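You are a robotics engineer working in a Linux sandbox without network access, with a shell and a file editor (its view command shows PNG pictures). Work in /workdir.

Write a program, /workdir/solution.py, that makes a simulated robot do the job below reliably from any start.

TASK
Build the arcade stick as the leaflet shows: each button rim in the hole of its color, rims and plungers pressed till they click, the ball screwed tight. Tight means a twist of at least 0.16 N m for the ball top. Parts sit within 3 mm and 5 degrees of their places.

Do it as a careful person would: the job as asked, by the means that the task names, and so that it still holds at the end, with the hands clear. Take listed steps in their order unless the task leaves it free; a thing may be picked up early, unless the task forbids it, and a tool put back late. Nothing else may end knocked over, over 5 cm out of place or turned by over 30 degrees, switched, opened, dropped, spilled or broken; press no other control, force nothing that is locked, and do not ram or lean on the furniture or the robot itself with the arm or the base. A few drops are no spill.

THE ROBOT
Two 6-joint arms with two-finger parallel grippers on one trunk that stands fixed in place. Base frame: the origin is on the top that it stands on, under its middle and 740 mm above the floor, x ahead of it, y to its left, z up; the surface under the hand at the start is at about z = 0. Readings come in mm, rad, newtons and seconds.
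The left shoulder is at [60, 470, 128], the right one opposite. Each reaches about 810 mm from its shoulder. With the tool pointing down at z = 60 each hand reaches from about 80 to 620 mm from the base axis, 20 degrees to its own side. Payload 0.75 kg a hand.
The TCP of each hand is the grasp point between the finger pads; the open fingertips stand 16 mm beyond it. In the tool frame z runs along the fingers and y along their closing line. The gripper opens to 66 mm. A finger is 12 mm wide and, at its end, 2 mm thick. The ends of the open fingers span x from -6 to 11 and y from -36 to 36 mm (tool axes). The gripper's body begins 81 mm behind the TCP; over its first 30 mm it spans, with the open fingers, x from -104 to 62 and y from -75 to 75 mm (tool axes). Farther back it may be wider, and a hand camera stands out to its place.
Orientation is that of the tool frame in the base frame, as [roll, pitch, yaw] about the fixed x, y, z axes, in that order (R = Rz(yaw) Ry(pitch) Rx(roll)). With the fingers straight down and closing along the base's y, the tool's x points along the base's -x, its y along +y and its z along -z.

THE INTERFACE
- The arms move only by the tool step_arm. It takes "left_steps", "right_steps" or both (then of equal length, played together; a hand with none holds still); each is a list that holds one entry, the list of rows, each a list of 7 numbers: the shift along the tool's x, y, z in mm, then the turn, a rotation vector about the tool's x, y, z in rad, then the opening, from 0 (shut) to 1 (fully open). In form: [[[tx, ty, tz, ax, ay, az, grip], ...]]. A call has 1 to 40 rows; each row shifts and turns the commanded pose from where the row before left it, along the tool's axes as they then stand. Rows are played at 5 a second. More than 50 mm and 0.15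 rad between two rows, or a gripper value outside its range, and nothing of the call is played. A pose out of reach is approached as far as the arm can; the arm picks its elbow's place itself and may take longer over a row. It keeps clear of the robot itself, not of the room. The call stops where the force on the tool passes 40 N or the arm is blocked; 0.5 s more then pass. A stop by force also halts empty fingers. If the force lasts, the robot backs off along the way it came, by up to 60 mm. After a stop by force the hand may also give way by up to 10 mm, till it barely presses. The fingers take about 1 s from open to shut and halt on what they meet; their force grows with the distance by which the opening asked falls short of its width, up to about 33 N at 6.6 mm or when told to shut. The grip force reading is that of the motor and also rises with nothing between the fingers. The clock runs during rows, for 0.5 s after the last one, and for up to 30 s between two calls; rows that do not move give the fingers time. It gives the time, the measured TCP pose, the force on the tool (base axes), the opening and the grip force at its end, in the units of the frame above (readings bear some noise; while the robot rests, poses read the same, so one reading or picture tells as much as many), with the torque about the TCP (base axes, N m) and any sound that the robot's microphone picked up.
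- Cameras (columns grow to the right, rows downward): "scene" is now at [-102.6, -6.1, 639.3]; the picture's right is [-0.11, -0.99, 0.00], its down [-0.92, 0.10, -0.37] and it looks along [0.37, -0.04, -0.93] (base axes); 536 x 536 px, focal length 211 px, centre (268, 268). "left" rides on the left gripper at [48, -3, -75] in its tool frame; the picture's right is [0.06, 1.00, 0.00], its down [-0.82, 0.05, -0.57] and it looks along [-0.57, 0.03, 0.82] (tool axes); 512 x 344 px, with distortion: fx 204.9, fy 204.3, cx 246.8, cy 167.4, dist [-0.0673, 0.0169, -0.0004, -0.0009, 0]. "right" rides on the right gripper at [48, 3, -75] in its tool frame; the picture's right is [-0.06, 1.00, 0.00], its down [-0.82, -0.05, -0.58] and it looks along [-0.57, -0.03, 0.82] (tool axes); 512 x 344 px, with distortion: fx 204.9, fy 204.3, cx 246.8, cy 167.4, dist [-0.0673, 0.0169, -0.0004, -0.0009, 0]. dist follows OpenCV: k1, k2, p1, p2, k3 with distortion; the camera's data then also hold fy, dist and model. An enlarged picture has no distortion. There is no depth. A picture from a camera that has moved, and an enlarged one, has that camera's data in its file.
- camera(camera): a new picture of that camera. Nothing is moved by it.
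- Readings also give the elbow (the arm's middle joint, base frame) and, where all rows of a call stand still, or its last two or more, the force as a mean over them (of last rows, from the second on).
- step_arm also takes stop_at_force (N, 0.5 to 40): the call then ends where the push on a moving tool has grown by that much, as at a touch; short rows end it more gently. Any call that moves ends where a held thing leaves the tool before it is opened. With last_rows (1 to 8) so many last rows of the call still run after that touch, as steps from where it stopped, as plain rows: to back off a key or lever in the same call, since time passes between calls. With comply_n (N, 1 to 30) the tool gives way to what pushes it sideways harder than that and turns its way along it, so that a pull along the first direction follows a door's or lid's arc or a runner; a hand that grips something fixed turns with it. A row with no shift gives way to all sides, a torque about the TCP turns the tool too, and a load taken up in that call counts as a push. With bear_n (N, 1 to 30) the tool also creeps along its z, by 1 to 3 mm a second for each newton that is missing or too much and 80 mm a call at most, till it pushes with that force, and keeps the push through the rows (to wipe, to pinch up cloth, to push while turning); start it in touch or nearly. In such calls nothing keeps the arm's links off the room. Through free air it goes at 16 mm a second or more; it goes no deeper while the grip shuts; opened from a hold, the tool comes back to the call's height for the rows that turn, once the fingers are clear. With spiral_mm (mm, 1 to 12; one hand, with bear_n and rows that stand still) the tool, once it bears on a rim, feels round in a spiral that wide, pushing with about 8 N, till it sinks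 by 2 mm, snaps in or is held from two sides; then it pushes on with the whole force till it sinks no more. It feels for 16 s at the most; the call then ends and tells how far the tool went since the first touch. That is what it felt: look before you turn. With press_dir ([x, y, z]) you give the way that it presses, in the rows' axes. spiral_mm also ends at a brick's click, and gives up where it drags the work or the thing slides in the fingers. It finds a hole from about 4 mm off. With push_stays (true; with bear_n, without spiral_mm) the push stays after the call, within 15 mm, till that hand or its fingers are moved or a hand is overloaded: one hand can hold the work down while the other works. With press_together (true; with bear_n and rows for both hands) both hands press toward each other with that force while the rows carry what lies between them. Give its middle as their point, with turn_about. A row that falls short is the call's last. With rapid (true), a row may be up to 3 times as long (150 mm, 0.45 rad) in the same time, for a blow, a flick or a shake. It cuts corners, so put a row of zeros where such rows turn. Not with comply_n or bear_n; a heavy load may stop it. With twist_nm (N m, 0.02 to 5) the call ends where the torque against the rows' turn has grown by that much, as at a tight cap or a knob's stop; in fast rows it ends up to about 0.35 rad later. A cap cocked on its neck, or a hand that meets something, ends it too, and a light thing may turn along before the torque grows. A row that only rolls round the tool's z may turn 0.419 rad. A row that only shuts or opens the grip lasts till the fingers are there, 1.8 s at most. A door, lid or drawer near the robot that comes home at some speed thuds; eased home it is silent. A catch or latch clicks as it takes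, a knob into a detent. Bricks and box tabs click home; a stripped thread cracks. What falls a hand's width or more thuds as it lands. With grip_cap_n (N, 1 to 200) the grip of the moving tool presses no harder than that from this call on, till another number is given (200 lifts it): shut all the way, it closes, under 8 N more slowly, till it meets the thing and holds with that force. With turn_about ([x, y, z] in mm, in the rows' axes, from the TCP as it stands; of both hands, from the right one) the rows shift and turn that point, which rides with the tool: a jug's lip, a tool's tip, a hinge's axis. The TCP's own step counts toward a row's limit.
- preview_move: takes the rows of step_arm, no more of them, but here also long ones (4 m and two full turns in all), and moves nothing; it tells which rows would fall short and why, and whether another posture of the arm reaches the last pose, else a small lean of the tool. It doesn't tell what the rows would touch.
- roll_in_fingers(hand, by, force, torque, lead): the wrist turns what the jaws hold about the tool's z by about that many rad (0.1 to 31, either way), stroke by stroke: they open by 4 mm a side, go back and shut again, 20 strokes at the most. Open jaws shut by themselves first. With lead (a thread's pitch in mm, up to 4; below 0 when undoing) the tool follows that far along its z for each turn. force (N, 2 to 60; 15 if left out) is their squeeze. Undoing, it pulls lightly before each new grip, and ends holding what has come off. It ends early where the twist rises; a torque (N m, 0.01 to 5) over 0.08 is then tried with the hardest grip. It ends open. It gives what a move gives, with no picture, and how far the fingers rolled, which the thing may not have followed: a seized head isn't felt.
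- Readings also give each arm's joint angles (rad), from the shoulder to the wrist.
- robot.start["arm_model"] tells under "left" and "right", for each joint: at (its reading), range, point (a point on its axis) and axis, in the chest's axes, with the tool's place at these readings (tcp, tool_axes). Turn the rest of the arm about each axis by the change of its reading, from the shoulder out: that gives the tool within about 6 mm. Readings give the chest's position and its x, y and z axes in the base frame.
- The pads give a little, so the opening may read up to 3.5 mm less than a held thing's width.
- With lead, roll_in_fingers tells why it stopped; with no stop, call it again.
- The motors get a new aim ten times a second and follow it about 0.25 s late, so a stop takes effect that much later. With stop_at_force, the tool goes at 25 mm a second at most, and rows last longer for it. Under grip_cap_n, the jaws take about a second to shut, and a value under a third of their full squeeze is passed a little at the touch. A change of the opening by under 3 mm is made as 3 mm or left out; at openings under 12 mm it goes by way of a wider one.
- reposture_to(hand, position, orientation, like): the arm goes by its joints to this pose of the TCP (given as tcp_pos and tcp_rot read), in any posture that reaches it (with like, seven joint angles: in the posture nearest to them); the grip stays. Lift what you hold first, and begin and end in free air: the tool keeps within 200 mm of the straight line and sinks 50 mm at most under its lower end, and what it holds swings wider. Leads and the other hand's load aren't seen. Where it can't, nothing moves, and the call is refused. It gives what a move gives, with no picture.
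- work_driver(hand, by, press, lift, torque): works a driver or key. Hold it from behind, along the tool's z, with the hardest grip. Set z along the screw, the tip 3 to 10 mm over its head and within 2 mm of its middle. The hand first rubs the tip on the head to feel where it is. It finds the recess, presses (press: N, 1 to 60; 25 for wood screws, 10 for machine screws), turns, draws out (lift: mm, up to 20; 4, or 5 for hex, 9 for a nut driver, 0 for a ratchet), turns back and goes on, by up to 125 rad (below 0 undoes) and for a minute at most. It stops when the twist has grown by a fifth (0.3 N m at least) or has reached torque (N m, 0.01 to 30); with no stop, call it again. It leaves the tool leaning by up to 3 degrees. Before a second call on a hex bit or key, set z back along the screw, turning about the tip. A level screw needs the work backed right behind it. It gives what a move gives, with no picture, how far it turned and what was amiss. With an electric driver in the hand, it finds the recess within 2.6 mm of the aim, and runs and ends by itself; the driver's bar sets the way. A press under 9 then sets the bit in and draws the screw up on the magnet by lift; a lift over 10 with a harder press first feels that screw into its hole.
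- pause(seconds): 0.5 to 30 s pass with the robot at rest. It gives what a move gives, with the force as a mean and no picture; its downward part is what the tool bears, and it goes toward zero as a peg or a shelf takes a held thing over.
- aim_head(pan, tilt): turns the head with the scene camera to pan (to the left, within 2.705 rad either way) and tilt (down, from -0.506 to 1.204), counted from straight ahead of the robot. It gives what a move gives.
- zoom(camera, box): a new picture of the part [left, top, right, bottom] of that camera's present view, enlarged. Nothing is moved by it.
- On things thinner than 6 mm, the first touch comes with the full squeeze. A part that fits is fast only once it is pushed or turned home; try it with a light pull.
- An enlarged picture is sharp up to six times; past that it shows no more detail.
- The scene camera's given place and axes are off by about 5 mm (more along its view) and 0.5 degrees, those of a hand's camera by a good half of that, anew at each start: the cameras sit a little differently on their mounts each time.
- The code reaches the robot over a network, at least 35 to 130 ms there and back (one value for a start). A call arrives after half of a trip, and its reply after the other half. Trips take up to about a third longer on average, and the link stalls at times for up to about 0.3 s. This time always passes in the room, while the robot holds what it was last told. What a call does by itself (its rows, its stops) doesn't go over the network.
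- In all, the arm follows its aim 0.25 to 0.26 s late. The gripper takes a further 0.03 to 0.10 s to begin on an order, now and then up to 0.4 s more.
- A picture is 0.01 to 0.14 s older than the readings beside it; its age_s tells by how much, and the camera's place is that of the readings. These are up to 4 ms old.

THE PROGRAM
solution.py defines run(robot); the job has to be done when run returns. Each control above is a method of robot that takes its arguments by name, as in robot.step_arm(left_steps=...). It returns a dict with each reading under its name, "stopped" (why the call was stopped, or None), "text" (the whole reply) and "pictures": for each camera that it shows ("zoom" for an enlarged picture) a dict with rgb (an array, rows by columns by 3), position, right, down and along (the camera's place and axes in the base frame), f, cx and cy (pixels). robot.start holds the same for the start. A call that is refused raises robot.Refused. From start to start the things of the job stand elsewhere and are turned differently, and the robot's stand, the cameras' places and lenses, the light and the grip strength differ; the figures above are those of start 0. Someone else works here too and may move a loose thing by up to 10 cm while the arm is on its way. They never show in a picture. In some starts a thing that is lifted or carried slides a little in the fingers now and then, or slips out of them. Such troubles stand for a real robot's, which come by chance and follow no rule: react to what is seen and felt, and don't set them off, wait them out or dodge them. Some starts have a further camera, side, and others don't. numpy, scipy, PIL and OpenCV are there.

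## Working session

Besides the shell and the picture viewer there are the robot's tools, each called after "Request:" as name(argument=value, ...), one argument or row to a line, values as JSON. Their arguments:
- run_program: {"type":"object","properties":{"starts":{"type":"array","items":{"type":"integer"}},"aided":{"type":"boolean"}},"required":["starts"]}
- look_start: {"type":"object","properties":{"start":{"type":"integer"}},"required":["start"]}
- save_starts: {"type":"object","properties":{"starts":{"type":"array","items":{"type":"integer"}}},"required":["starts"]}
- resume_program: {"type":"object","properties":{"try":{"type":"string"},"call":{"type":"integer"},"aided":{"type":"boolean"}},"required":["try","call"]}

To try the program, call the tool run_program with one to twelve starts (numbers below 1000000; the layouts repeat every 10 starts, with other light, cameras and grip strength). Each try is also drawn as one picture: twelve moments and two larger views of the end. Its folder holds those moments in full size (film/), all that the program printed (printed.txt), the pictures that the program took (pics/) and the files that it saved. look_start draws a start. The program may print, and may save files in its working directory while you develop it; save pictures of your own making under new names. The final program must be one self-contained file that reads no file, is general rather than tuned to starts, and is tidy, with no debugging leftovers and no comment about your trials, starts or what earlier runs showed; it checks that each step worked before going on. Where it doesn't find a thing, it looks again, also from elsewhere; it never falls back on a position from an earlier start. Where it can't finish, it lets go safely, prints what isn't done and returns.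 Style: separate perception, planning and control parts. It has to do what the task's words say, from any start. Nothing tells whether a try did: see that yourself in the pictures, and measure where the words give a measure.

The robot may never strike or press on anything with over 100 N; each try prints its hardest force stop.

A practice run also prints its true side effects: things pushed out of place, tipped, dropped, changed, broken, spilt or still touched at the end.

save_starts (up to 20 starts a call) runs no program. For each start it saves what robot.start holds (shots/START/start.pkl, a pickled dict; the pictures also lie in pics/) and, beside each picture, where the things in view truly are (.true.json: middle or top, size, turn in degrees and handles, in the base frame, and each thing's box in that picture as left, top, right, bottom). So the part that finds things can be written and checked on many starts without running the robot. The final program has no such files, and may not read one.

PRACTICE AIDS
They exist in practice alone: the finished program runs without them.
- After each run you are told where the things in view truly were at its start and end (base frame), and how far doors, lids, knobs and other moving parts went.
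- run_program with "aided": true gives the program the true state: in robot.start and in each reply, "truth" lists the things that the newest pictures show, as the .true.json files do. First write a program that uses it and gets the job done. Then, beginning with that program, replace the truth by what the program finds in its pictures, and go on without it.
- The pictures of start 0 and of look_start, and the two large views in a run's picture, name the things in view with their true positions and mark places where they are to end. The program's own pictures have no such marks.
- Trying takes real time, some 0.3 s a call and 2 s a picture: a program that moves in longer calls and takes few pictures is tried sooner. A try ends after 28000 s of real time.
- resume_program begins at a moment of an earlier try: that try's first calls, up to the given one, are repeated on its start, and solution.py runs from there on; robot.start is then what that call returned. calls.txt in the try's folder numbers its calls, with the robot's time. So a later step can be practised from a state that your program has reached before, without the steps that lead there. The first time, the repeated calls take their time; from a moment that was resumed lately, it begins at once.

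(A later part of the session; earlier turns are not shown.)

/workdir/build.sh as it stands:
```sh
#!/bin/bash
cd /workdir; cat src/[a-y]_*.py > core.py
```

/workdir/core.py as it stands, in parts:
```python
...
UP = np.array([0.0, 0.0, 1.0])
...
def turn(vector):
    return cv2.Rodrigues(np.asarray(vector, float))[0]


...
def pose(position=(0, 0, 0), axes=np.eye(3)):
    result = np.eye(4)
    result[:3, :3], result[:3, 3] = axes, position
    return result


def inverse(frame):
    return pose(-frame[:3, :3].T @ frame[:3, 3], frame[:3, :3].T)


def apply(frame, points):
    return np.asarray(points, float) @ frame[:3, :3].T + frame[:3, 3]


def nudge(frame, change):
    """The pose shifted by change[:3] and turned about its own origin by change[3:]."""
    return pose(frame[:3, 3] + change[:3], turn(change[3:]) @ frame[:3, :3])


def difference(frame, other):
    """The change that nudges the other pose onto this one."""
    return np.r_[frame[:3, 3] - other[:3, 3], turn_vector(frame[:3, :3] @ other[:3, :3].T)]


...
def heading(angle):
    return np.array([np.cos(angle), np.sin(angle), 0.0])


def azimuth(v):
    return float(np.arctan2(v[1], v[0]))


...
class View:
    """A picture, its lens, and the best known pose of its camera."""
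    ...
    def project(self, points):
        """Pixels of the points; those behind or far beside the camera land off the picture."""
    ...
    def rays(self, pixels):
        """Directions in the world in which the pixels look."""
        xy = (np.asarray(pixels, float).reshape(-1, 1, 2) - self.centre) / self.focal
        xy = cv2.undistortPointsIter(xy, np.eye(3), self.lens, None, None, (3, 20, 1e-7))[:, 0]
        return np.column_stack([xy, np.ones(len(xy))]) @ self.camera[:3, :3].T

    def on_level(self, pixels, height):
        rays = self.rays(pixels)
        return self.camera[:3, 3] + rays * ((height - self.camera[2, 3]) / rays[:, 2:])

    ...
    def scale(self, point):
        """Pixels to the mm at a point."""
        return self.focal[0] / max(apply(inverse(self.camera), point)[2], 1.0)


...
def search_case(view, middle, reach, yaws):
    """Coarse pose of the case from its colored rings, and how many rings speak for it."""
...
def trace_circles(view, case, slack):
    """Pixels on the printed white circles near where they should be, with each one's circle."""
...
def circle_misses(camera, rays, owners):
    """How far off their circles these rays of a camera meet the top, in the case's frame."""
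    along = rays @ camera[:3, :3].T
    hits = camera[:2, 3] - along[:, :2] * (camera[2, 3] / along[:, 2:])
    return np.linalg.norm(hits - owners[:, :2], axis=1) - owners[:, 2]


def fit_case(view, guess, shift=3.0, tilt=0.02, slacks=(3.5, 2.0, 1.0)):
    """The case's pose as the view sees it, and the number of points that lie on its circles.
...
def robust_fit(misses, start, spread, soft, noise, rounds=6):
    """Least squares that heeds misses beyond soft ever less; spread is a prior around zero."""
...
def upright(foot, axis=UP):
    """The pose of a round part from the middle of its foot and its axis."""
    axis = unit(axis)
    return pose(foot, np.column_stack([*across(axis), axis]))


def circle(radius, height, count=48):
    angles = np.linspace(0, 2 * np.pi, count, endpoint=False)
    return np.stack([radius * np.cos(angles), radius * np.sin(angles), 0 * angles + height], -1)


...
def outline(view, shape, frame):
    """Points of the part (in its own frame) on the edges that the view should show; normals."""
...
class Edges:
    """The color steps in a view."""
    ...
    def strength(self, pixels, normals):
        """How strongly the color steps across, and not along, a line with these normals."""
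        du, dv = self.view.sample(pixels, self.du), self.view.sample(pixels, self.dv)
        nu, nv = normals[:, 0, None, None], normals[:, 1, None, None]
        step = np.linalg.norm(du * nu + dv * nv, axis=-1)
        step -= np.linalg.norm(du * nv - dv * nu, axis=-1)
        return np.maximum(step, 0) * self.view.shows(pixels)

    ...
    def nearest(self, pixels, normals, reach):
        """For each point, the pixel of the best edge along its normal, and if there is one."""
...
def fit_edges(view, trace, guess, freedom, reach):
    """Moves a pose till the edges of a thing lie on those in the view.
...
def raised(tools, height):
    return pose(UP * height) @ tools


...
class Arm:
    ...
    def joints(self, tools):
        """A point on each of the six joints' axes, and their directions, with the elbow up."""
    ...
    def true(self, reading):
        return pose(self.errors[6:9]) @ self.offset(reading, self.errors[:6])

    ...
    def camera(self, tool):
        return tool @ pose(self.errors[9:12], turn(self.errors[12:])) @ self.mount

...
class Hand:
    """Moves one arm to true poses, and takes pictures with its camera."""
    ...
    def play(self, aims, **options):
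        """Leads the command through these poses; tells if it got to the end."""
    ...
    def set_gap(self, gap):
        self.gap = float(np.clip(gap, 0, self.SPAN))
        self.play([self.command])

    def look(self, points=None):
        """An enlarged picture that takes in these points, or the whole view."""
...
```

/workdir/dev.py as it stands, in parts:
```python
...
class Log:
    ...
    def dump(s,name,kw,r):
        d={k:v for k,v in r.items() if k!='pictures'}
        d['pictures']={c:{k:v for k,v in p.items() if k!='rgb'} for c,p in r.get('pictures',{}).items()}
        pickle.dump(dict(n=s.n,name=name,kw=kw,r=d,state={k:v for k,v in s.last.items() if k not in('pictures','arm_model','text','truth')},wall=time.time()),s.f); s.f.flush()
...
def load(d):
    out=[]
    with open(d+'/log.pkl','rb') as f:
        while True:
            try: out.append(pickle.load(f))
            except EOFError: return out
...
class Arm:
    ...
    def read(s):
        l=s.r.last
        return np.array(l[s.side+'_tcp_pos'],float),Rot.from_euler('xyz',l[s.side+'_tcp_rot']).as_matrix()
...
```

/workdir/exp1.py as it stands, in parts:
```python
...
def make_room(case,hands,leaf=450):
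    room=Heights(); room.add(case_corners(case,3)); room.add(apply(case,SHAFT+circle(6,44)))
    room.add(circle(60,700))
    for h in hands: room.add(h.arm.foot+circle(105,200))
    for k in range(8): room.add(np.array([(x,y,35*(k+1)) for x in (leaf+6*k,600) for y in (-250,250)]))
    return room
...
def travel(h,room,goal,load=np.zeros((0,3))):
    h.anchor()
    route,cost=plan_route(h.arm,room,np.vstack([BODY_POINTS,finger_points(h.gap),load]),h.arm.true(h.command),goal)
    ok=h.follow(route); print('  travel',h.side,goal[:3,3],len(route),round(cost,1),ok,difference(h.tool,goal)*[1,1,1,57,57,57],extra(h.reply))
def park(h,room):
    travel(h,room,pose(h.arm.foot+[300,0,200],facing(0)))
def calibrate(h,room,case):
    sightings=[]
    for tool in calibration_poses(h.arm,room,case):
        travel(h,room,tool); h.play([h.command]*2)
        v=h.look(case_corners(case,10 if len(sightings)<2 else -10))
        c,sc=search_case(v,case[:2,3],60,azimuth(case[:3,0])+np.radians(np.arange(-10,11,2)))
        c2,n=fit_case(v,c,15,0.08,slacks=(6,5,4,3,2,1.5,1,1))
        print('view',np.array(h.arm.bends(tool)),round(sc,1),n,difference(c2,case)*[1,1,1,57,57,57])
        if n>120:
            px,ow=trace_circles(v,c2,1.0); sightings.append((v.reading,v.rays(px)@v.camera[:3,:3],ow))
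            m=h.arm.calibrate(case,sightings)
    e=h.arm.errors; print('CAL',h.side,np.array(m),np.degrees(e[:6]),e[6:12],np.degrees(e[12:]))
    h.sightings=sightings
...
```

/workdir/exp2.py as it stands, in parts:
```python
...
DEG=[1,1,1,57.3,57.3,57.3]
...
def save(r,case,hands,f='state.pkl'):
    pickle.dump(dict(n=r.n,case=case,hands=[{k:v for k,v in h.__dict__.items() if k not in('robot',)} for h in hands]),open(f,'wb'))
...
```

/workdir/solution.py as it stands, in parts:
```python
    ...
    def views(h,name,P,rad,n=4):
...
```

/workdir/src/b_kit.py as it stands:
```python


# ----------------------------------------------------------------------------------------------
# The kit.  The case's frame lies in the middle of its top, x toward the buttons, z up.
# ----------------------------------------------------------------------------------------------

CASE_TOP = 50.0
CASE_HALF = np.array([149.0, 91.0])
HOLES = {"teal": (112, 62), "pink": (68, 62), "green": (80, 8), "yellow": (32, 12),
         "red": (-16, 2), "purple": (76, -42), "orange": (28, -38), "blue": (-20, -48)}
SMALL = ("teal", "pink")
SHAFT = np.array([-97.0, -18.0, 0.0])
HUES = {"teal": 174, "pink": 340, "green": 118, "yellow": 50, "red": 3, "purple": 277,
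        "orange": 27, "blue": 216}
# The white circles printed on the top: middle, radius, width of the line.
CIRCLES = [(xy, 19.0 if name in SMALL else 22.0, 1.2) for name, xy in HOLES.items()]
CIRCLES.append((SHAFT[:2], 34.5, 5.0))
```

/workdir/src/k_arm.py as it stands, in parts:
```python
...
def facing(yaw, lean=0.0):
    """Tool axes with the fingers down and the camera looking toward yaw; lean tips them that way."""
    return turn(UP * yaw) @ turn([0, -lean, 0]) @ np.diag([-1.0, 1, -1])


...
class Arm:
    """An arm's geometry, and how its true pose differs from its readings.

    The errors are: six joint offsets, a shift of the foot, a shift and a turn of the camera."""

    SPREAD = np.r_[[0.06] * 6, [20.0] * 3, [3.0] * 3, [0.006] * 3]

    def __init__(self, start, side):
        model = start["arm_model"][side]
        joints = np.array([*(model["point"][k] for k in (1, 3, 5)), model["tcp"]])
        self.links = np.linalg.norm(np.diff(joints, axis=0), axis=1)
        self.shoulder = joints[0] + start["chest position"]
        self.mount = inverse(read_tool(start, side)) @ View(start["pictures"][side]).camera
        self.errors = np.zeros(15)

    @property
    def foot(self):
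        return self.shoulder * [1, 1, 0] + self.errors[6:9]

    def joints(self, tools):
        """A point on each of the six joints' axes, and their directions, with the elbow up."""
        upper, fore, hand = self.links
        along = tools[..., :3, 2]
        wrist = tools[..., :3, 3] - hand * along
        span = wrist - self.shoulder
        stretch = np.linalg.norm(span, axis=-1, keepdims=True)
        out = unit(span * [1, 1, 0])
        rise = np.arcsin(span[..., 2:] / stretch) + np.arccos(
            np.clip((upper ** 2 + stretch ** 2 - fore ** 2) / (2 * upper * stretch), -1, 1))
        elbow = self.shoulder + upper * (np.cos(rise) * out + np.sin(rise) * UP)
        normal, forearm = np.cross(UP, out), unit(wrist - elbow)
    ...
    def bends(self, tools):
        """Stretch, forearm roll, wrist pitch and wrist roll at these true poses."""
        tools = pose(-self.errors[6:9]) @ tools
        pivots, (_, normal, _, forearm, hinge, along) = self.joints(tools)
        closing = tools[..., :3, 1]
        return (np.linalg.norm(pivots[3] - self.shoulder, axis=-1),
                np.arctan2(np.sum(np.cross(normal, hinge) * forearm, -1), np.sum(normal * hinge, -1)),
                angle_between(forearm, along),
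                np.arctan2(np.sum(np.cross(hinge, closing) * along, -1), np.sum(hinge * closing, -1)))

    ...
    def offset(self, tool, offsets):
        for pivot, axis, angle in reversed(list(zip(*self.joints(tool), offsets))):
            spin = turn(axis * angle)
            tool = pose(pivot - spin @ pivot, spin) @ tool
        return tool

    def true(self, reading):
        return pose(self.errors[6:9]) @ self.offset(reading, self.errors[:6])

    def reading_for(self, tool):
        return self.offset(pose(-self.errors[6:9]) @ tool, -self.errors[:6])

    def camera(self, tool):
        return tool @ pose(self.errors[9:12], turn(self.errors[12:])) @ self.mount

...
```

```bash
cd /workdir && cat > t_multi.py <<'E'
from exp2 import *
V=pickle.load(open('runs/011_start0/views.pkl','rb')); case=pickle.load(open('runs/010_start0/state2.pkl','rb'))['case']
W=np.array([-5,1,0]); Rr=(1,0)
def rimf(p): R,c,hf,r,cr,ch,b,H=p; return S(pieces=[[(R,hf),(R,H-c),(R-c,H)],[(r-cr,0),(r,ch),(r,hf)]],creases=[(b,H,T)])
def plf(p): r,cr,ch,tr,th,H,b0,b1=p; return S(pieces=[[(r-cr,0),(r,ch),(r,H-th),(r-tr,H)]],creases=[(r,b0,Rr),(r,b1,Rr),(r-tr,H,T)])
M=dict(big=(rimf,[16.7,1.2,16,14.3,2.5,3,13,24],(316,261,0)),small2=(rimf,[14,1.2,16,11.3,2.5,3,10.5,24],(401,266,0)),
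 white=(plf,[11.7,2,2,1.5,2,22,2.5,5.5],(402,-175,0)),
 black=(plf,[9,2,2,1.5,2,22,2.5,5.5],None),
 sleeve=(lambda p:S(pieces=[[(p[0],0),(p[0],p[1])]],creases=[(p[2],p[1],T),(p[0],p[1],T)]),[7,28,5.5],(303,-456,0)),
 cover=(lambda p:S(pieces=[[(p[0],0),(p[0],p[1])]],creases=[(p[0],p[1],T)]),[18,3],(370,-267,13)),
 ball=(lambda p:S(pieces=[[(p[0]*np.sin(a),15-p[0]*np.cos(a)) for a in np.linspace(0.5,np.pi,30)]],creases=[]),[17],None),
 shaft=(lambda p:S(pieces=[[(p[0],2),(p[0],p[1]),(p[2],p[3])],[(p[2],p[3]),(p[2],p[4])]],creases=[]),[4.5,31,3,34,43],None),
 seated=(lambda p:S(pieces=[[(p[0],0),(p[0],p[1]-1.2),(p[0]-1.2,p[1])],[(p[2],p[1]),(p[2],p[3]-2),(p[2]-1.5,p[3])]],creases=[(p[2]-1.5,p[3],T)]),[16.7,8,11.7,15],None))
ims=[]
for k,(f,p,P) in M.items():
    vs=V[k]; p=np.array(p,float)
    if k in('seated','shaft'):
        for v in vs:
            c2,n=fit_case(v.wide,case,2,0.005); print('   ',n,difference(c2,case)*DEG)
    if k=='black':
        v=vs[-1]; d=(cv2.GaussianBlur(v.rgb.max(2),(0,0),2)<45); d[230:]=0; px=np.array(np.nonzero(d)[::-1]).mean(1); mid=v.on_level([px],9)[0]
        best=max(((fit_edges(v,lambda F:outline(v,f(p),F),upright(mid-11*heading(a),heading(a)),np.diag([3,3,1,1e-4,1e-4,.2]),4)) for a in np.arange(0,6.28,.4)),key=lambda x:x[1]); F=best[0]
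    elif k=='ball':
        v=vs[-1]; d=(v.rgb[...,0]>3*v.rgb[...,1]+20); px=np.array(np.nonzero(d)[::-1]).mean(1); F=upright(v.on_level([px],15)[0]-UP*15)
    elif k=='shaft': F=upright(apply(case,SHAFT))
    elif k=='seated': F=upright(apply(case,[*HOLES['blue'],0]))
    else: F=upright(W+P)
    if k not in('shaft','seated'):
        F,q=fit_edges(vs[-1],lambda F:outline(vs[-1],f(p),F),F,np.diag([5,5,1,1e-4,1e-4,1e-4]),6)
    n=len(p); x=np.r_[p,np.zeros(4+3*len(vs))]; x0=x.copy()
    sp=np.r_[[1.5]*n,[3,3,3 if k not in('shaft','seated') else .01,.1],[.25]*3*len(vs)]
    def fr(x,i): return nudge(F,np.r_[x[n:n+3]+x[n+4+3*i:n+7+3*i],0,0,x[n+3]])
    E=[Edges(v) for v in vs]
    for slack in (2.5,2,1.5,1,.8,.6,.5):
        A=[]
        for i,v in enumerate(vs):
            pts,nr=outline(v,f(x[:n]),fr(x,i)); aim,ok=E[i].nearest(v.project(apply(fr(x,i),pts)),nr,slack*v.scale(F[:3,3])); A.append((aim[ok],nr[ok]))
        def res(x):
            o=[]
            for i,v in enumerate(vs):
                pts,nr=outline(v,f(x[:n]),fr(x,i)); px=v.project(apply(fr(x,i),pts)); aim,n0=A[i]
                j=np.argmin(np.linalg.norm(aim[:,None]-px,axis=2)+20*(1-np.abs(n0@nr.T)),1); o.append(np.sum((px[j]-aim)*nr[j],1)/v.scale(F[:3,3])/.15)
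            return np.concatenate(o)
        for it in range(2):
            r=res(x); J=np.column_stack([(res(x+d*.03)-r)/.03 for d in np.diag(sp)]); J[np.abs(J).max(1)>60]=0; w=1/(1+(r*.15/(slack/3))**2)
            x=x-sp*np.linalg.solve(J.T*w@J+np.eye(len(x)),J.T*w@r+(x-x0)/sp)
    print(k,x[:n],'pos',F[:3,3]+x[n:n+3],'shifts',np.abs(x[n+4:]).max(),'med',np.median(np.abs(r))*.15)
    row=[]
    for i,v in enumerate(vs):
        im=np.ascontiguousarray(v.rgb.astype(np.uint8)[:,:,::-1]); pts,_=outline(v,f(x[:n]),fr(x,i))
        for u in v.project(apply(fr(x,i),pts)): cv2.circle(im,(int(u[0]*4-2),int(u[1]*4-2)),4,(0,255,0),-1,cv2.LINE_AA,2)
        row.append(im[:,83:429])
    ims+=[row[0],row[len(row)//2]]
ims+=[ims[0]*0]*2
cv2.imwrite('a.png',np.vstack([np.hstack(ims[i:i+5]) for i in range(0,20,5)]))
E
python t_multi.py
```

```text
big [17.45  1.02 15.86 14.36  1.8   2.59 13.51 24.05] pos [308.89 261.55  -0.15] shifts 0.5055734422344781 med 0.0419729364780202
small2 [14.26  0.36 15.95 11.44  2.38  3.16  8.91 27.13] pos [393.89 267.98  -0.14] shifts 0.8793852016716568 med 0.0819708306543553
white [11.63  2.    2.01  1.19  1.49 21.98  2.5   5.5 ] pos [ 398.2  -175.15    0.06] shifts 0.0003909488477029173 med 0.015463521546753583
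black [ 8.75  1.06  2.09  1.13  2.36 22.17  2.35  6.02] pos [ 464.81 -395.26    3.54] shifts 0.39315119475256116 med 0.0607014488142421
sleeve [ 7.26 27.22  4.76] pos [ 299.26 -455.35    4.23] shifts 1.0188166015253133 med 0.08476836740581269
cover [18.17  2.93] pos [ 365.68 -266.91   14.95] shifts 0.4177653028828705 med 0.04986018290857442
ball [17.22] pos [ 361.34 -484.5    -3.63] shifts 0.571147618707371 med 0.06675268644893165
    75 [ 1.32  2.08 -1.81 -0.25  0.41 -0.01]
    170 [-1.19 -0.03 -1.33 -0.3   0.3   0.42]
    258 [ 0.85 -0.84 -1.99 -0.93  0.53 -0.05]
shaft [ 4.51 31.88  2.04 33.71 43.48] pos [181.41  31.05  50.  ] shifts 1.087133296798246 med 0.06675877861478513
    231 [ 0.26  1.01 -0.04 -0.32  0.03 -0.43]
    153 [-0.51  0.69 -0.27 -0.12  0.56  0.45]
    269 [-0.38  0.3  -0.7   0.11  0.59 -0.08]
    307 [ 0.26  0.32  0.06 -0.17  0.4  -0.06]
seated [17.45  8.63 12.34 14.42] pos [153.71 -45.1   50.  ] shifts 0.8247623655797051 med 0.06091812624724767
```

View /workdir/a.png

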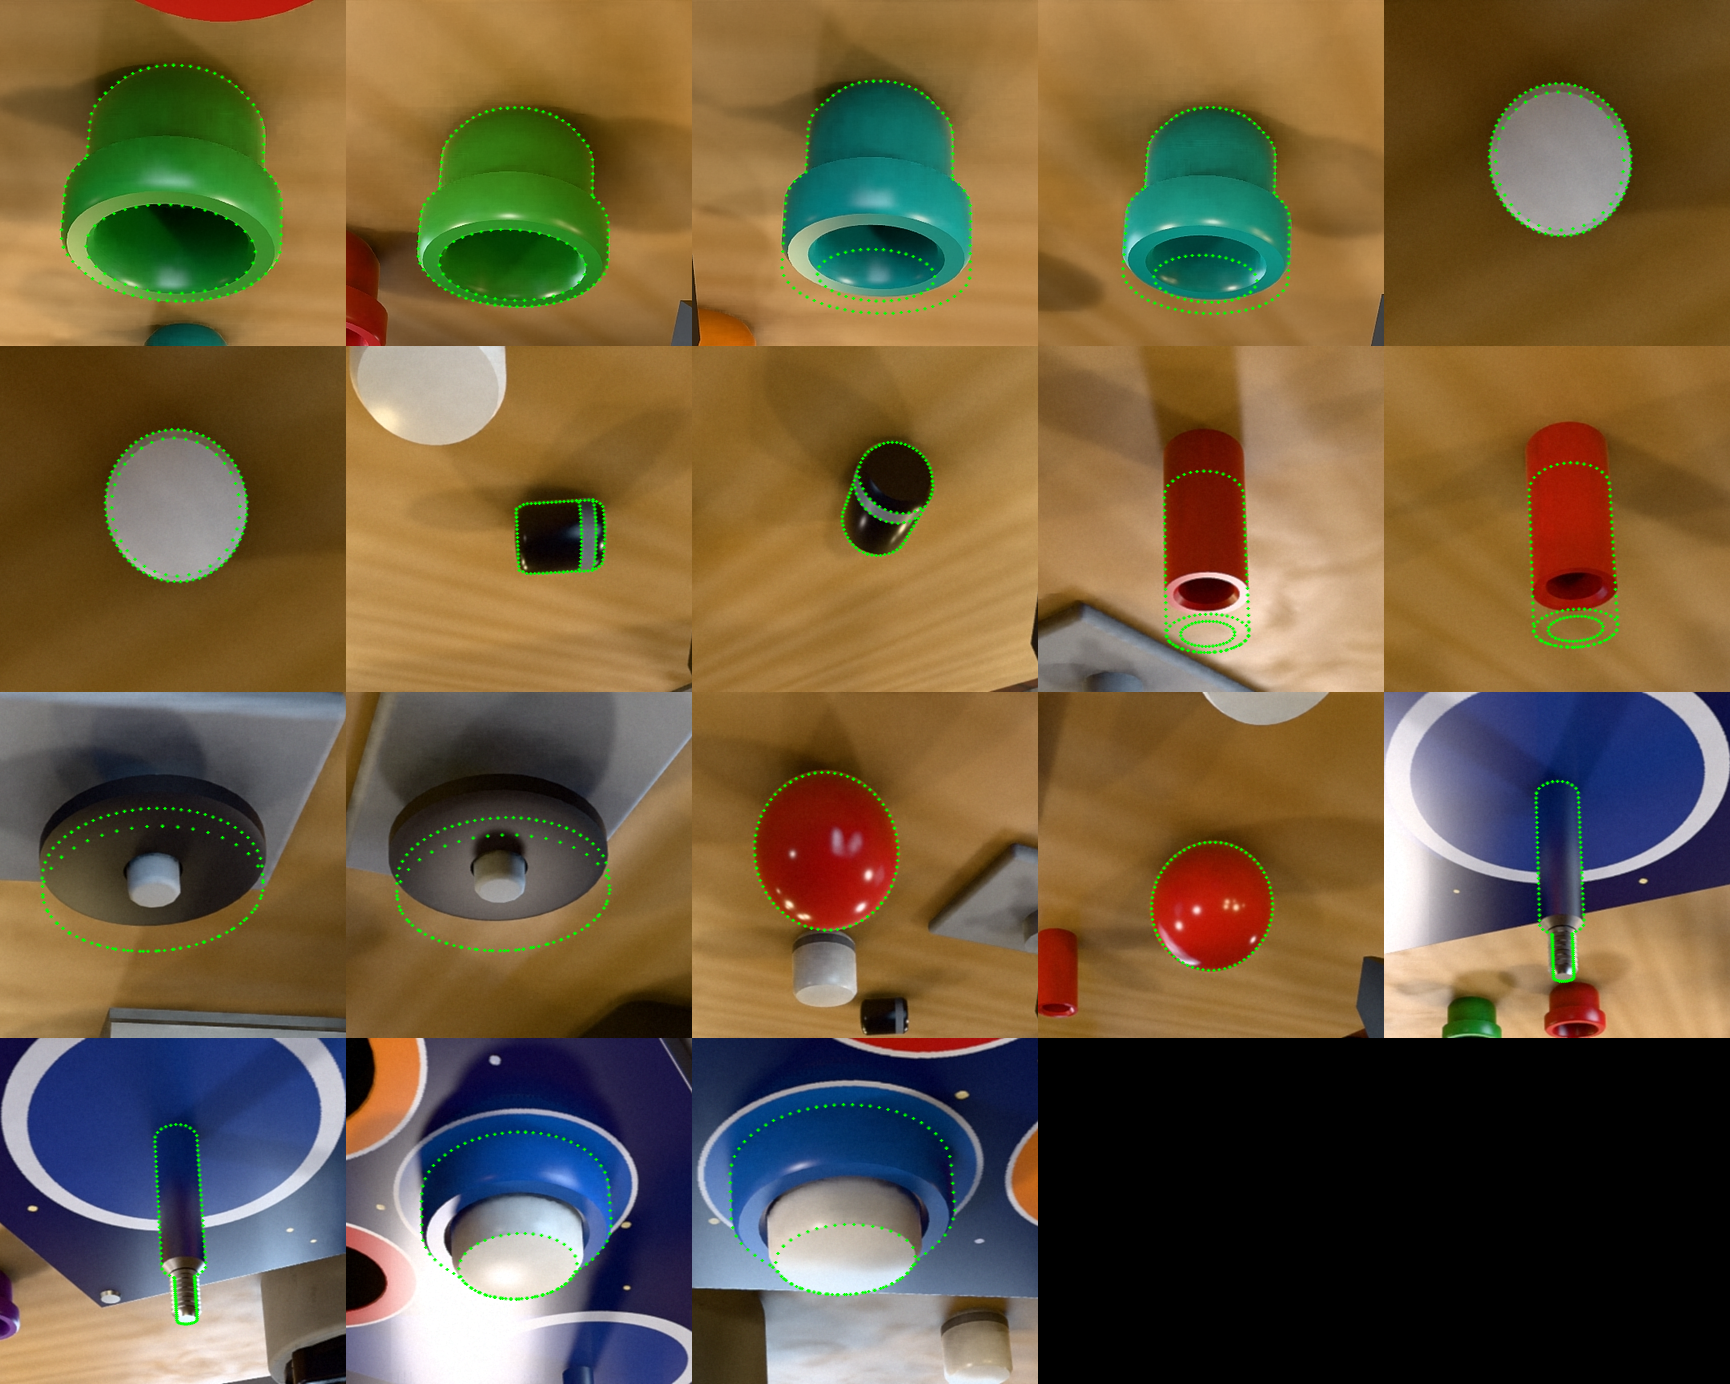

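```bash
cd /workdir && cat > t_cal3.py <<'E'
from exp2 import *
V=pickle.load(open('runs/011_start0/views.pkl','rb')); st=pickle.load(open('runs/010_start0/state2.pkl','rb')); case=st['case']
h=st['hands'][1]; arm=h['arm']; Sg=list(h['sightings'])
for k in ('seated','shaft'):
    for v in V[k]:
        w=v.wide; c2,n=fit_case(w,case,3,0.01,slacks=(4,3,2,1,1)); px,ow=trace_circles(w,c2,1.0); Sg.append((w.reading,w.rays(px)@w.camera[:3,:3],ow))
e0=arm.errors.copy()
def cam(x,reading,mode):
    arm.errors=x[:15].copy()
    if mode:
        piv,ax=arm.joints(reading); wr=piv[3]; el=piv[2]; hc=wr+90*reading[:3,2]
        def tq(i):
            ms=[((arm.shoulder+el)/2,.8,1),((el+wr)/2,.9,2),(hc,.9,5)]
            return sum(m*np.cross(c-piv[i],-UP)@ax[i] for c,m,last in ms if last>=i)/500
        arm.errors[:6]+=np.array([tq(i) for i in range(6)])*x[15:21]
    return arm.camera(arm.true(reading))
for mode in (0,1):
    sp=np.r_[Arm.SPREAD,[.02]*6]; x=np.r_[e0,np.zeros(6)]
    ms=lambda x:[circle_misses(inverse(case)@cam(x,r,mode),rays,ow) for r,rays,ow in Sg]
    for soft in (2,.3): x=robust_fit(lambda x:np.concatenate(ms(x)),x,sp,soft,.6)
    print(mode,np.array([np.median(np.abs(m)) for m in ms(x)])); print(np.degrees(x[:6]),x[6:12],np.degrees(x[12:]))
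    for k,P in dict(cover=(365,-267,15),sleeve=(299,-455,14),ball=(361,-484,16),black=(465,-400,9)).items():
        print('   ',k,[ (apply(cam(x,v.reading,mode)@inverse(v.camera),P)-P).round(1).tolist() for v in V[k]])
print(np.degrees(e0[:6]),e0[6:12])
E
python t_cal3.py
```

```text
0 [0.09 0.19 0.16 0.11 0.16 0.09 0.1  0.1  0.54 0.27 0.3  0.12 0.64 0.17 0.16]
[ 1.18  0.64  0.06 -2.28 -0.72 -1.51] [-1.91  0.34 -1.21 -2.25 -0.05  0.26] [ 0.16  0.18 -0.01  0.    0.    0.    0.    0.    0.  ]
    cover [[0.8, 0.5, -0.2], [1.1, 0.2, -0.1], [1.2, 0.4, -0.1], [1.0, 0.4, -0.0]]
    sleeve [[1.9, -0.2, -0.3], [2.0, 0.1, -0.3], [1.7, 0.3, -0.4], [1.7, 0.1, -0.2]]
    ball [[1.9, 0.1, -0.2], [2.1, 0.3, -0.2], [1.9, 0.6, -0.2], [1.8, 0.4, -0.1]]
    black [[1.6, 0.6, 0.0], [1.8, 0.9, -0.1], [1.4, 1.0, -0.1], [1.6, 0.9, 0.1]]
1 [0.09 0.17 0.15 0.1  0.16 0.09 0.09 0.11 0.48 0.29 0.25 0.13 0.73 0.14 0.16]
[ 1.21  0.5   0.16 -2.27 -0.72 -1.49] [-1.58  0.56 -1.25 -2.26 -0.05  0.46] [ 0.16  0.18 -0.01  0.    0.03 -0.03  0.65  0.12  0.  ]
    cover [[0.8, 0.6, -0.2], [1.1, 0.6, -0.1], [1.0, 0.7, -0.2], [0.9, 0.6, -0.0]]
    sleeve [[1.9, 0.4, -0.5], [1.9, 0.6, -0.3], [1.6, 0.5, -0.4], [1.7, 0.5, -0.3]]
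    ball [[2.0, 0.7, -0.3], [2.0, 0.8, -0.2], [1.8, 1.0, -0.2], [1.8, 0.9, -0.1]]
    black [[1.7, 1.0, 0.1], [1.8, 1.3, -0.0], [1.3, 1.2, -0.2], [1.6, 1.3, 0.1]]
[ 0.94  0.71  0.05 -2.31 -0.68 -1.74] [-3.6   1.28 -0.82 -2.45  0.11  0.22]
```

```bash
cd /workdir && python - <<'E'
s=open('t_multi.py').read()
s=s.replace("[16.7,1.2,16,14.3,2.5,3,13,24]","[17.5,1.2,16,14.4,2,3,13.5,24]").replace("[14,1.2,16,11.3,2.5,3,10.5,24]","[14.5,1.2,16,11.4,2,3,10.5,24]").replace("[11.7,2,2,1.5,2,22,2.5,5.5],(402,-175,0)","[11.9,1.2,2,1.2,2.2,22,2.5,6],(433,-456,0)")
s=s.replace("    vs=V[k];","    vs=V[k] if k!='white' else [V['ball'][0]]+V['white'][:0];")
s=s.replace("    n=len(p);","""        if k!='black':
            F=min((raised(F,dz) for dz in np.arange(-7,4,.5)),key=lambda G:-sum(np.mean(np.minimum(8,Edges(v,2).strength(v.project(apply(G,outline(v,f(p),G)[0]))[:,None],outline(v,f(p),G)[1]))) for v in vs))
    n=len(p);""")
open('t_multi.py','w').write(s)
E
python t_multi.py
```

```text
big [17.46  1.03 15.93 14.36  1.85  2.64 13.51 24.11] pos [308.89 261.55  -0.24] shifts 0.5056909714702891 med 0.04500199665537769
small2 [14.47  1.01 16.67 11.43  2.87  3.47 10.48 24.81] pos [393.93 268.03  -0.42] shifts 0.37568245462912153 med 0.03514931155823366
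white [12.16  0.46  2.03  1.4   1.81 20.98  1.61  4.95] pos [ 429.94 -453.69   -4.35] shifts 0.06217972923177195 med 0.04233437680681832
black [ 8.75  1.06  2.09  1.13  2.36 22.17  2.35  6.02] pos [ 464.81 -395.26    3.54] shifts 0.39315119475256116 med 0.0607014488142421
sleeve [ 7.39 28.97  5.  ] pos [ 299.25 -455.3    -3.74] shifts 0.7401755317062769 med 0.07098956717395084
cover [18.92  2.81] pos [ 366.22 -266.41    8.9 ] shifts 0.6728765039999686 med 0.043389174514882285
ball [17.21] pos [ 361.33 -484.5    -3.62] shifts 0.5661031848147415 med 0.06415308386875138
    75 [ 1.32  2.08 -1.81 -0.25  0.41 -0.01]
    170 [-1.19 -0.03 -1.33 -0.3   0.3   0.42]
    258 [ 0.85 -0.84 -1.99 -0.93  0.53 -0.05]
shaft [ 4.51 31.88  2.04 33.71 43.48] pos [181.41  31.05  50.  ] shifts 1.087133296798246 med 0.06675877861478513
    231 [ 0.26  1.01 -0.04 -0.32  0.03 -0.43]
    153 [-0.51  0.69 -0.27 -0.12  0.56  0.45]
    269 [-0.38  0.3  -0.7   0.11  0.59 -0.08]
    307 [ 0.26  0.32  0.06 -0.17  0.4  -0.06]
seated [17.45  8.63 12.34 14.42] pos [153.71 -45.1   50.  ] shifts 0.8247623655797051 med 0.06091812624724767
```

View /workdir/a.png

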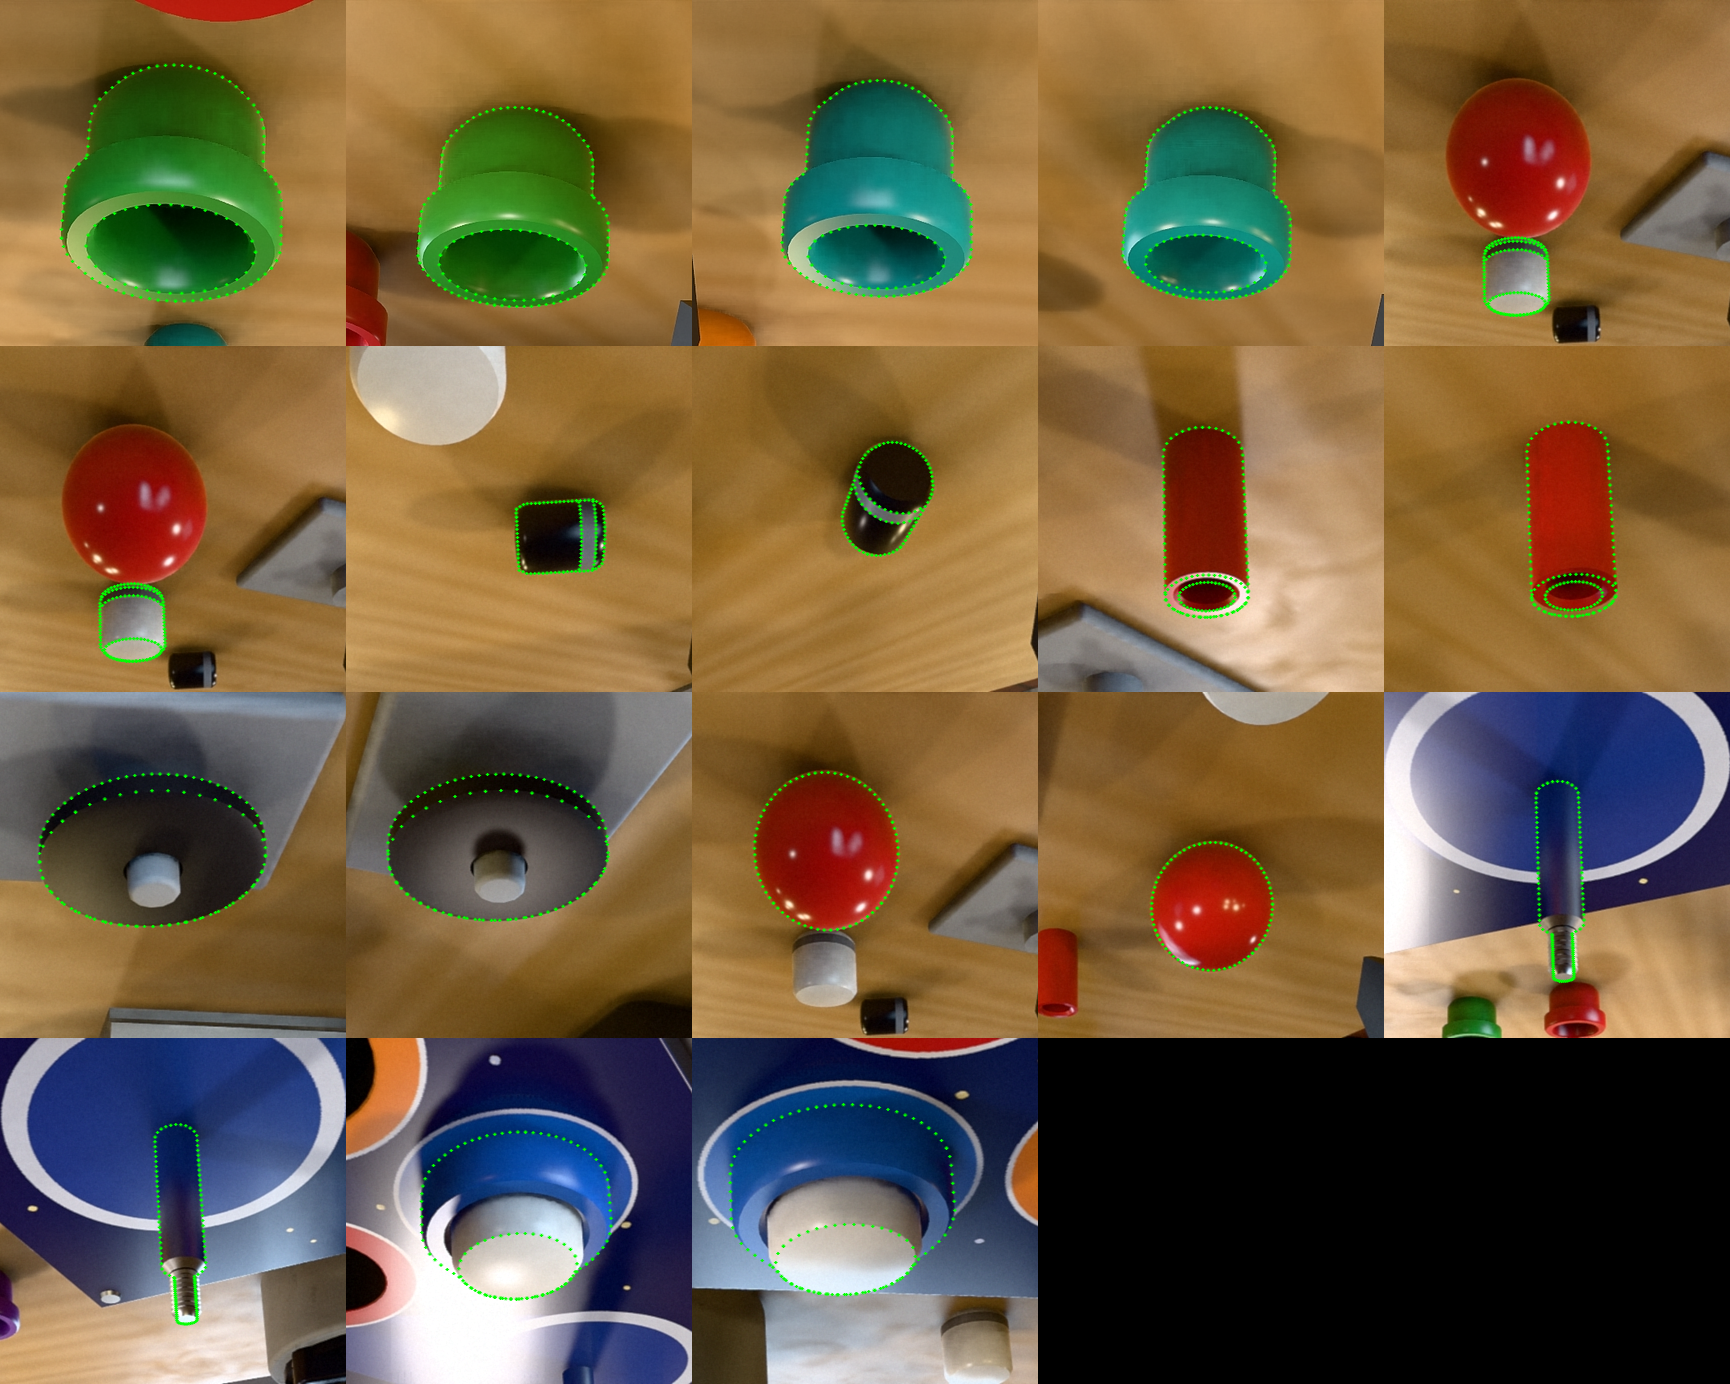

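```bash
cd /workdir && cat > t_cal3.py <<'E'
from exp2 import *
V=pickle.load(open('runs/011_start0/views.pkl','rb'))
for run,side in (('010_start0/state2',1),('010_start0/state2',0),('009_start2/state',0),('009_start2/state',1),('009_start4/state',0),('009_start4/state',1)):
  st=pickle.load(open(f'runs/{run}.pkl','rb')); case=st['case']
  h=st['hands'][side]; arm=h['arm']; Sg=list(h['sightings']); e0=arm.errors.copy()
  def cam(x,reading,mode):
    arm.errors=x[:15].copy()
    if 's' in mode:
        piv,ax=arm.joints(reading); wr=piv[3]; el=piv[2]; hc=wr+90*reading[:3,2]
        def tq(i):
            ms=[((arm.shoulder+el)/2,.8,1),((el+wr)/2,.9,2),(hc,.9,5)]
            return sum(m*np.cross(c-piv[i],-UP)@ax[i] for c,m,last in ms if last>=i)/500
        arm.errors[:6]+=np.array([tq(i) for i in range(6)])*x[15:21]
    C=arm.camera(arm.true(reading))
    if 't' in mode: C=pose(arm.shoulder,turn([x[21],x[22],0]))@pose(-arm.shoulder)@C
    return C
  for mode in ('','t','s','ts','f','k'):
    sp=np.r_[Arm.SPREAD,[.02]*6,.01,.01,.01,.01,.01]; x=np.r_[e0,np.zeros(11)]
    ms=lambda x:[circle_misses(inverse(case)@cam(x,r,mode),rays*([1+x[23],1+x[24],1] if 'f' in mode else 1),ow*([1+x[25],1+x[25],1] if 'k' in mode else 1)) for r,rays,ow in Sg]
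    for soft in (2,.3): x=robust_fit(lambda x:np.concatenate(ms(x)),x,sp,soft,.3)
    print(run,side,mode.ljust(2),np.mean([np.median(np.abs(m)) for m in ms(x)]).round(3),np.degrees(x[:6]).round(1),x[6:12].round(1),np.degrees(x[[16,17,21,22]]),x[23:]*100,end=' ')
    if run[:3]=='010': print([ (apply(cam(x,V[k][0].reading,mode)@inverse(V[k][0].camera),P)-P)[2].round(1) for k,P in (dict(big=(309,261,0)),dict(cover=(365,-267,15),ball=(361,-484,16)))[side].items()],end='')
    print()
E
python t_cal3.py
```

```text
010_start0/state2 1    0.114 [ 0.9  0.7  0.  -2.3 -0.7 -1.7] [-3.6  1.3 -0.8 -2.5  0.1  0.2] [0. 0. 0. 0.] [0. 0. 0.] [np.float64(0.0), np.float64(0.0)]
010_start0/state2 1 t  0.072 [ 1.4  0.7  0.  -2.3 -0.7 -1.3] [-1.1  0.  -2.4 -2.4 -0.   0.1] [ 0.    0.   -0.02 -0.59] [0. 0. 0.] [np.float64(1.8), np.float64(1.9)]
010_start0/state2 1 s  0.112 [ 1.   0.9 -0.7 -2.3 -0.8 -1.7] [-3.5  0.6  1.1 -2.5  0.1  1.6] [-0.08  0.89  0.    0.  ] [0. 0. 0.] [np.float64(0.9), np.float64(0.9)]
010_start0/state2 1 ts 0.07 [ 1.5  1.2 -0.2 -2.2 -0.7 -1.2] [-0.8  0.1 -2.  -2.5 -0.1  0.5] [ 0.04  0.39  0.49 -0.83] [0. 0. 0.] [np.float64(1.7), np.float64(0.6)]
010_start0/state2 1 f  0.108 [ 0.9  0.7  0.1 -2.3 -0.7 -1.7] [-3.6  1.2 -0.9 -2.4  0.1  0.3] [0. 0. 0. 0.] [ 0.12 -0.12  0.  ] [np.float64(-0.1), np.float64(-0.2)]
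010_start0/state2 1 k  0.104 [ 0.9  0.8  0.  -2.3 -0.7 -1.7] [-3.6  1.3 -0.5 -2.5  0.1  0.5] [0. 0. 0. 0.] [ 0.   0.  -0.2] [np.float64(-0.1), np.float64(-0.1)]
010_start0/state2 0    0.129 [ 1.9 -0.3 -0.1 -4.4  0.2  2.7] [-8.6  2.   0.1 -5.6  1.3  6.2] [0. 0. 0. 0.] [0. 0. 0.] [np.float64(-0.0)]
010_start0/state2 0 t  0.123 [ 2.  -1.  -0.  -4.4  0.3  2.8] [-9.5  1.5 -0.5 -5.7  1.2  6.5] [0.   0.   0.47 0.41] [0. 0. 0.] [np.float64(-1.0)]
010_start0/state2 0 s  0.113 [ 1.9 -0.7  0.6 -4.5 -0.   2.8] [-8.2  2.4  4.1 -5.6  1.3  9.8] [ 0.15 -0.54  0.    0.  ] [0. 0. 0.] [np.float64(-0.5)]
010_start0/state2 0 ts 0.101 [ 2.2 -1.4  0.6 -4.5  0.   3.1] [-10.7   1.8   3.9  -5.7   1.2   9.6] [ 0.14 -0.54  0.7   0.56] [0. 0. 0.] [np.float64(-1.1)]
010_start0/state2 0 f  0.132 [ 2.1 -0.2 -0.1 -4.4  0.4  2.9] [-10.5   0.9   0.1  -6.4   1.3   6.8] [0. 0. 0. 0.] [0.88 1.11 0.  ] [np.float64(0.3)]
010_start0/state2 0 k  0.129 [ 1.9 -0.3 -0.1 -4.4  0.2  2.7] [-8.6  2.   0.1 -5.6  1.3  6.2] [0. 0. 0. 0.] [ 0.    0.   -0.01] [np.float64(-0.0)]
009_start2/state 0    0.096 [ 0.4 -0.1  0.1 -1.   0.2 -0.7] [ 2.5 -4.2 -1.3  0.7 -4.6 -1.4] [0. 0. 0. 0.] [0. 0. 0.] 
009_start2/state 0 t  0.085 [ 0.4 -0.8  0.2 -1.   0.2 -0.7] [ 2.9 -4.2 -1.   0.7 -4.6 -1. ] [0.   0.   0.51 0.43] [0. 0. 0.] 
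009_start2/state 0 s  0.081 [ 0.4 -0.1 -0.9 -1.   0.2 -0.7] [ 2.9 -3.9 -1.4  0.6 -4.6 -1.6] [0.05 1.21 0.   0.  ] [0. 0. 0.] 
009_start2/state 0 ts 0.073 [ 0.4 -0.7 -1.  -1.   0.2 -0.7] [ 2.5 -3.9 -1.6  0.6 -4.6 -1.9] [0.03 1.19 0.54 0.44] [0. 0. 0.] 
009_start2/state 0 f  0.095 [ 0.4 -0.1  0.1 -1.   0.2 -0.7] [ 2.6 -4.1 -1.4  0.7 -4.6 -1.3] [0. 0. 0. 0.] [ 0.12 -0.04  0.  ] 
009_start2/state 0 k  0.094 [ 0.4 -0.1  0.1 -1.   0.2 -0.7] [ 2.6 -4.2 -1.3  0.7 -4.6 -1.4] [0. 0. 0. 0.] [ 0.    0.   -0.05] 
009_start2/state 1    0.078 [ 0.5  0.6 -0.7 -1.6  1.9 -3.9] [ 5.6 -2.9 -2.5 -0.3 -1.7  1.6] [0. 0. 0. 0.] [0. 0. 0.] 
009_start2/state 1 t  0.07 [ 0.6 -0.1 -0.6 -1.5  1.9 -3.8] [ 6.5 -3.  -2.7 -0.3 -1.8  1.9] [ 0.    0.   -0.54  0.1 ] [0. 0. 0.] 
009_start2/state 1 s  0.069 [ 0.6  0.8 -1.  -1.6  1.9 -3.8] [ 5.8 -3.8 -1.2 -0.4 -1.8  2.4] [-0.09  0.14  0.    0.  ] [0. 0. 0.] 
009_start2/state 1 ts 0.063 [ 0.7  0.1 -1.1 -1.5  1.9 -3.8] [ 6.3 -3.7 -2.  -0.3 -1.8  2.1] [-0.05  0.4  -0.54  0.11] [0. 0. 0.] 
009_start2/state 1 f  0.069 [ 0.6  0.5 -0.7 -1.5  1.9 -3.9] [ 5.7 -3.1 -2.7  0.  -1.7  1. ] [0. 0. 0. 0.] [-0.35 -0.54  0.  ] 
009_start2/state 1 k  0.077 [ 0.6  0.6 -0.7 -1.6  1.9 -3.9] [ 5.7 -2.9 -2.5 -0.4 -1.7  1.6] [0. 0. 0. 0.] [ 0.    0.   -0.04] 
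009_start4/state 0    0.097 [-0.   0.1 -0.1  0.  -0.2 -4.7] [ 0.   4.5 -1.6  0.2 -2.4 -4.8] [0. 0. 0. 0.] [0. 0. 0.] 
009_start4/state 0 t  0.097 [-0.  -0.1 -0.1  0.  -0.2 -4.7] [ 0.3  4.5 -1.5  0.2 -2.3 -4.7] [ 0.    0.    0.16 -0.01] [0. 0. 0.] 
009_start4/state 0 s  0.089 [-0.1  0.4  0.4  0.  -0.3 -4.8] [ 0.3  5.4  0.1  0.3 -2.5 -3.8] [-0.13 -0.83  0.    0.  ] [0. 0. 0.] 
009_start4/state 0 ts 0.092 [-0.1  0.5  0.4  0.  -0.3 -4.8] [ 0.7  5.6  0.2  0.3 -2.4 -3.8] [-0.14 -0.84 -0.03 -0.11] [0. 0. 0.] 
009_start4/state 0 f  0.093 [-0.1  0.1 -0.1  0.  -0.2 -4.7] [ 0.4  4.7 -1.6  0.1 -2.3 -4.4] [0. 0. 0. 0.] [0.21 0.09 0.  ] 
009_start4/state 0 k  0.092 [-0.   0.1 -0.1  0.  -0.2 -4.7] [ 0.2  4.6 -1.6  0.2 -2.3 -4.6] [0. 0. 0. 0.] [ 0.    0.   -0.09] 
009_start4/state 1    0.144 [-0.   0.2  0.4 -0.8 -2.3 -1.6] [-5.6  5.2 -0.4 -2.4  0.   3.2] [0. 0. 0. 0.] [0. 0. 0.] 
009_start4/state 1 t  0.127 [-0.1 -0.2  0.4 -0.7 -2.3 -1.8] [-6.4  5.8 -0.6 -2.5  0.1  3.2] [ 0.    0.   -0.46 -0.21] [0. 0. 0.] 
009_start4/state 1 s  0.124 [ 0.   0.2  2.5 -0.8 -2.1 -1.6] [-4.8  5.7 -1.1 -2.3 -0.1  3.6] [-0.13 -2.6   0.    0.  ] [0. 0. 0.] 
009_start4/state 1 ts 0.104 [-0.1  0.5  1.9 -0.7 -2.2 -1.8] [-6.   6.4 -1.  -2.4 -0.1  3.9] [-0.06 -1.71  0.27 -0.53] [0. 0. 0.] 
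009_start4/state 1 f  0.145 [-0.   0.2  0.4 -0.8 -2.3 -1.6] [-5.6  5.1 -0.2 -2.5  0.1  3.6] [0. 0. 0. 0.] [0.34 0.13 0.  ] 
009_start4/state 1 k  0.144 [-0.   0.2  0.4 -0.8 -2.3 -1.6] [-5.6  5.2 -0.4 -2.4  0.   3.1] [0. 0. 0. 0.] [0.   0.   0.01] 
```

```bash
cd /workdir && python - <<'E'
s=open('src/k_arm.py').read()
s=s.replace("The errors are: six joint offsets, a shift of the foot, a shift and a turn of the camera.","The errors are six joint offsets, the camera's shift and turn, the base's shift and tilt.")
s=s.replace("SPREAD = np.r_[[0.06] * 6, [20.0] * 3, [3.0] * 3, [0.006] * 3]","SPREAD = np.r_[[0.03] * 3, [0.06] * 3, [3.5] * 3, [0.006] * 3, [15.0] * 3, [0.008] * 2]")
s=s.replace("self.errors = np.zeros(15)","self.errors = np.zeros(len(self.SPREAD))")
s=s.replace('''    @property
    def foot(self):
        return self.shoulder * [1, 1, 0] + self.errors[6:9]
''','''    @property
    def base(self):
        return nudge(pose(self.shoulder), np.r_[self.errors[12:], 0]) @ pose(-self.shoulder)

    @property
    def foot(self):
        return apply(self.base, self.shoulder) * [1, 1, 0]
''')
s=s.replace("tools = pose(-self.errors[6:9]) @ tools","tools = inverse(self.base) @ tools")
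s=s.replace("return pose(self.errors[6:9]) @ self.offset","return self.base @ self.offset")
s=s.replace("self.offset(pose(-self.errors[6:9]) @ tool,","self.offset(inverse(self.base) @ tool,")
s=s.replace("pose(self.errors[9:12], turn(self.errors[12:]))","pose(self.errors[6:9], turn(self.errors[9:12]))")
open('src/k_arm.py','w').write(s)
s=open('src/b_kit.py').read()
s=s.replace("CASE_TOP = 50.0","CASE_TOP = 52.0")
open('src/b_kit.py','w').write(s)
s=open('exp1.py').read()
s=s.replace("np.degrees(e[:6]),e[6:12],np.degrees(e[12:])","np.degrees(e[:6]),e[6:9],np.degrees(e[9:12]),e[12:15],np.degrees(e[15:])")
open('exp1.py','w').write(s)
E
./build.sh
cat > solution.py <<'E'
import sys; sys.path.insert(0,'/workdir')
from exp2 import *
def run(robot):
    sys.stdout=open('out.txt','w',buffering=1)
    r=Log(robot)
    v=View(r.start['pictures']['scene'])
    case,sc=search_case(v,(270,0),220,np.radians(np.arange(0,360,2))); print('case',case[:3,3],np.degrees(azimuth(case[:3,0])),sc)
    hands=[Hand(r,s) for s in ('left','right')]
    room=make_room(case,hands,440); park(hands[1],room); views=[]
    for h in hands:
        calibrate(h,room,case); inward=-np.sign(h.arm.foot[1])
        for k,(rad,b) in enumerate([(420,1.4),(440,1.0),(420,.55),(420,.1),(240,.1),(240,.8),(240,1.5)]):
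            travel(h,room,pose(h.arm.foot+rad*heading(inward*b)+UP*190,facing(inward*b,-0.15))); h.play([h.command])
            for gap in ((66,0) if k%2==0 else (0,66)):
                h.set_gap(gap); v=h.look(); v.gap=h.width; v.side=h.side; v.tool=h.arm.true(v.reading); v.rgb=v.rgb.astype(np.uint8); views.append(v)
        park(h,room)
    pickle.dump(views,open('views.pkl','wb')); save(r,case,hands)
E
```

```text
(no output)
```

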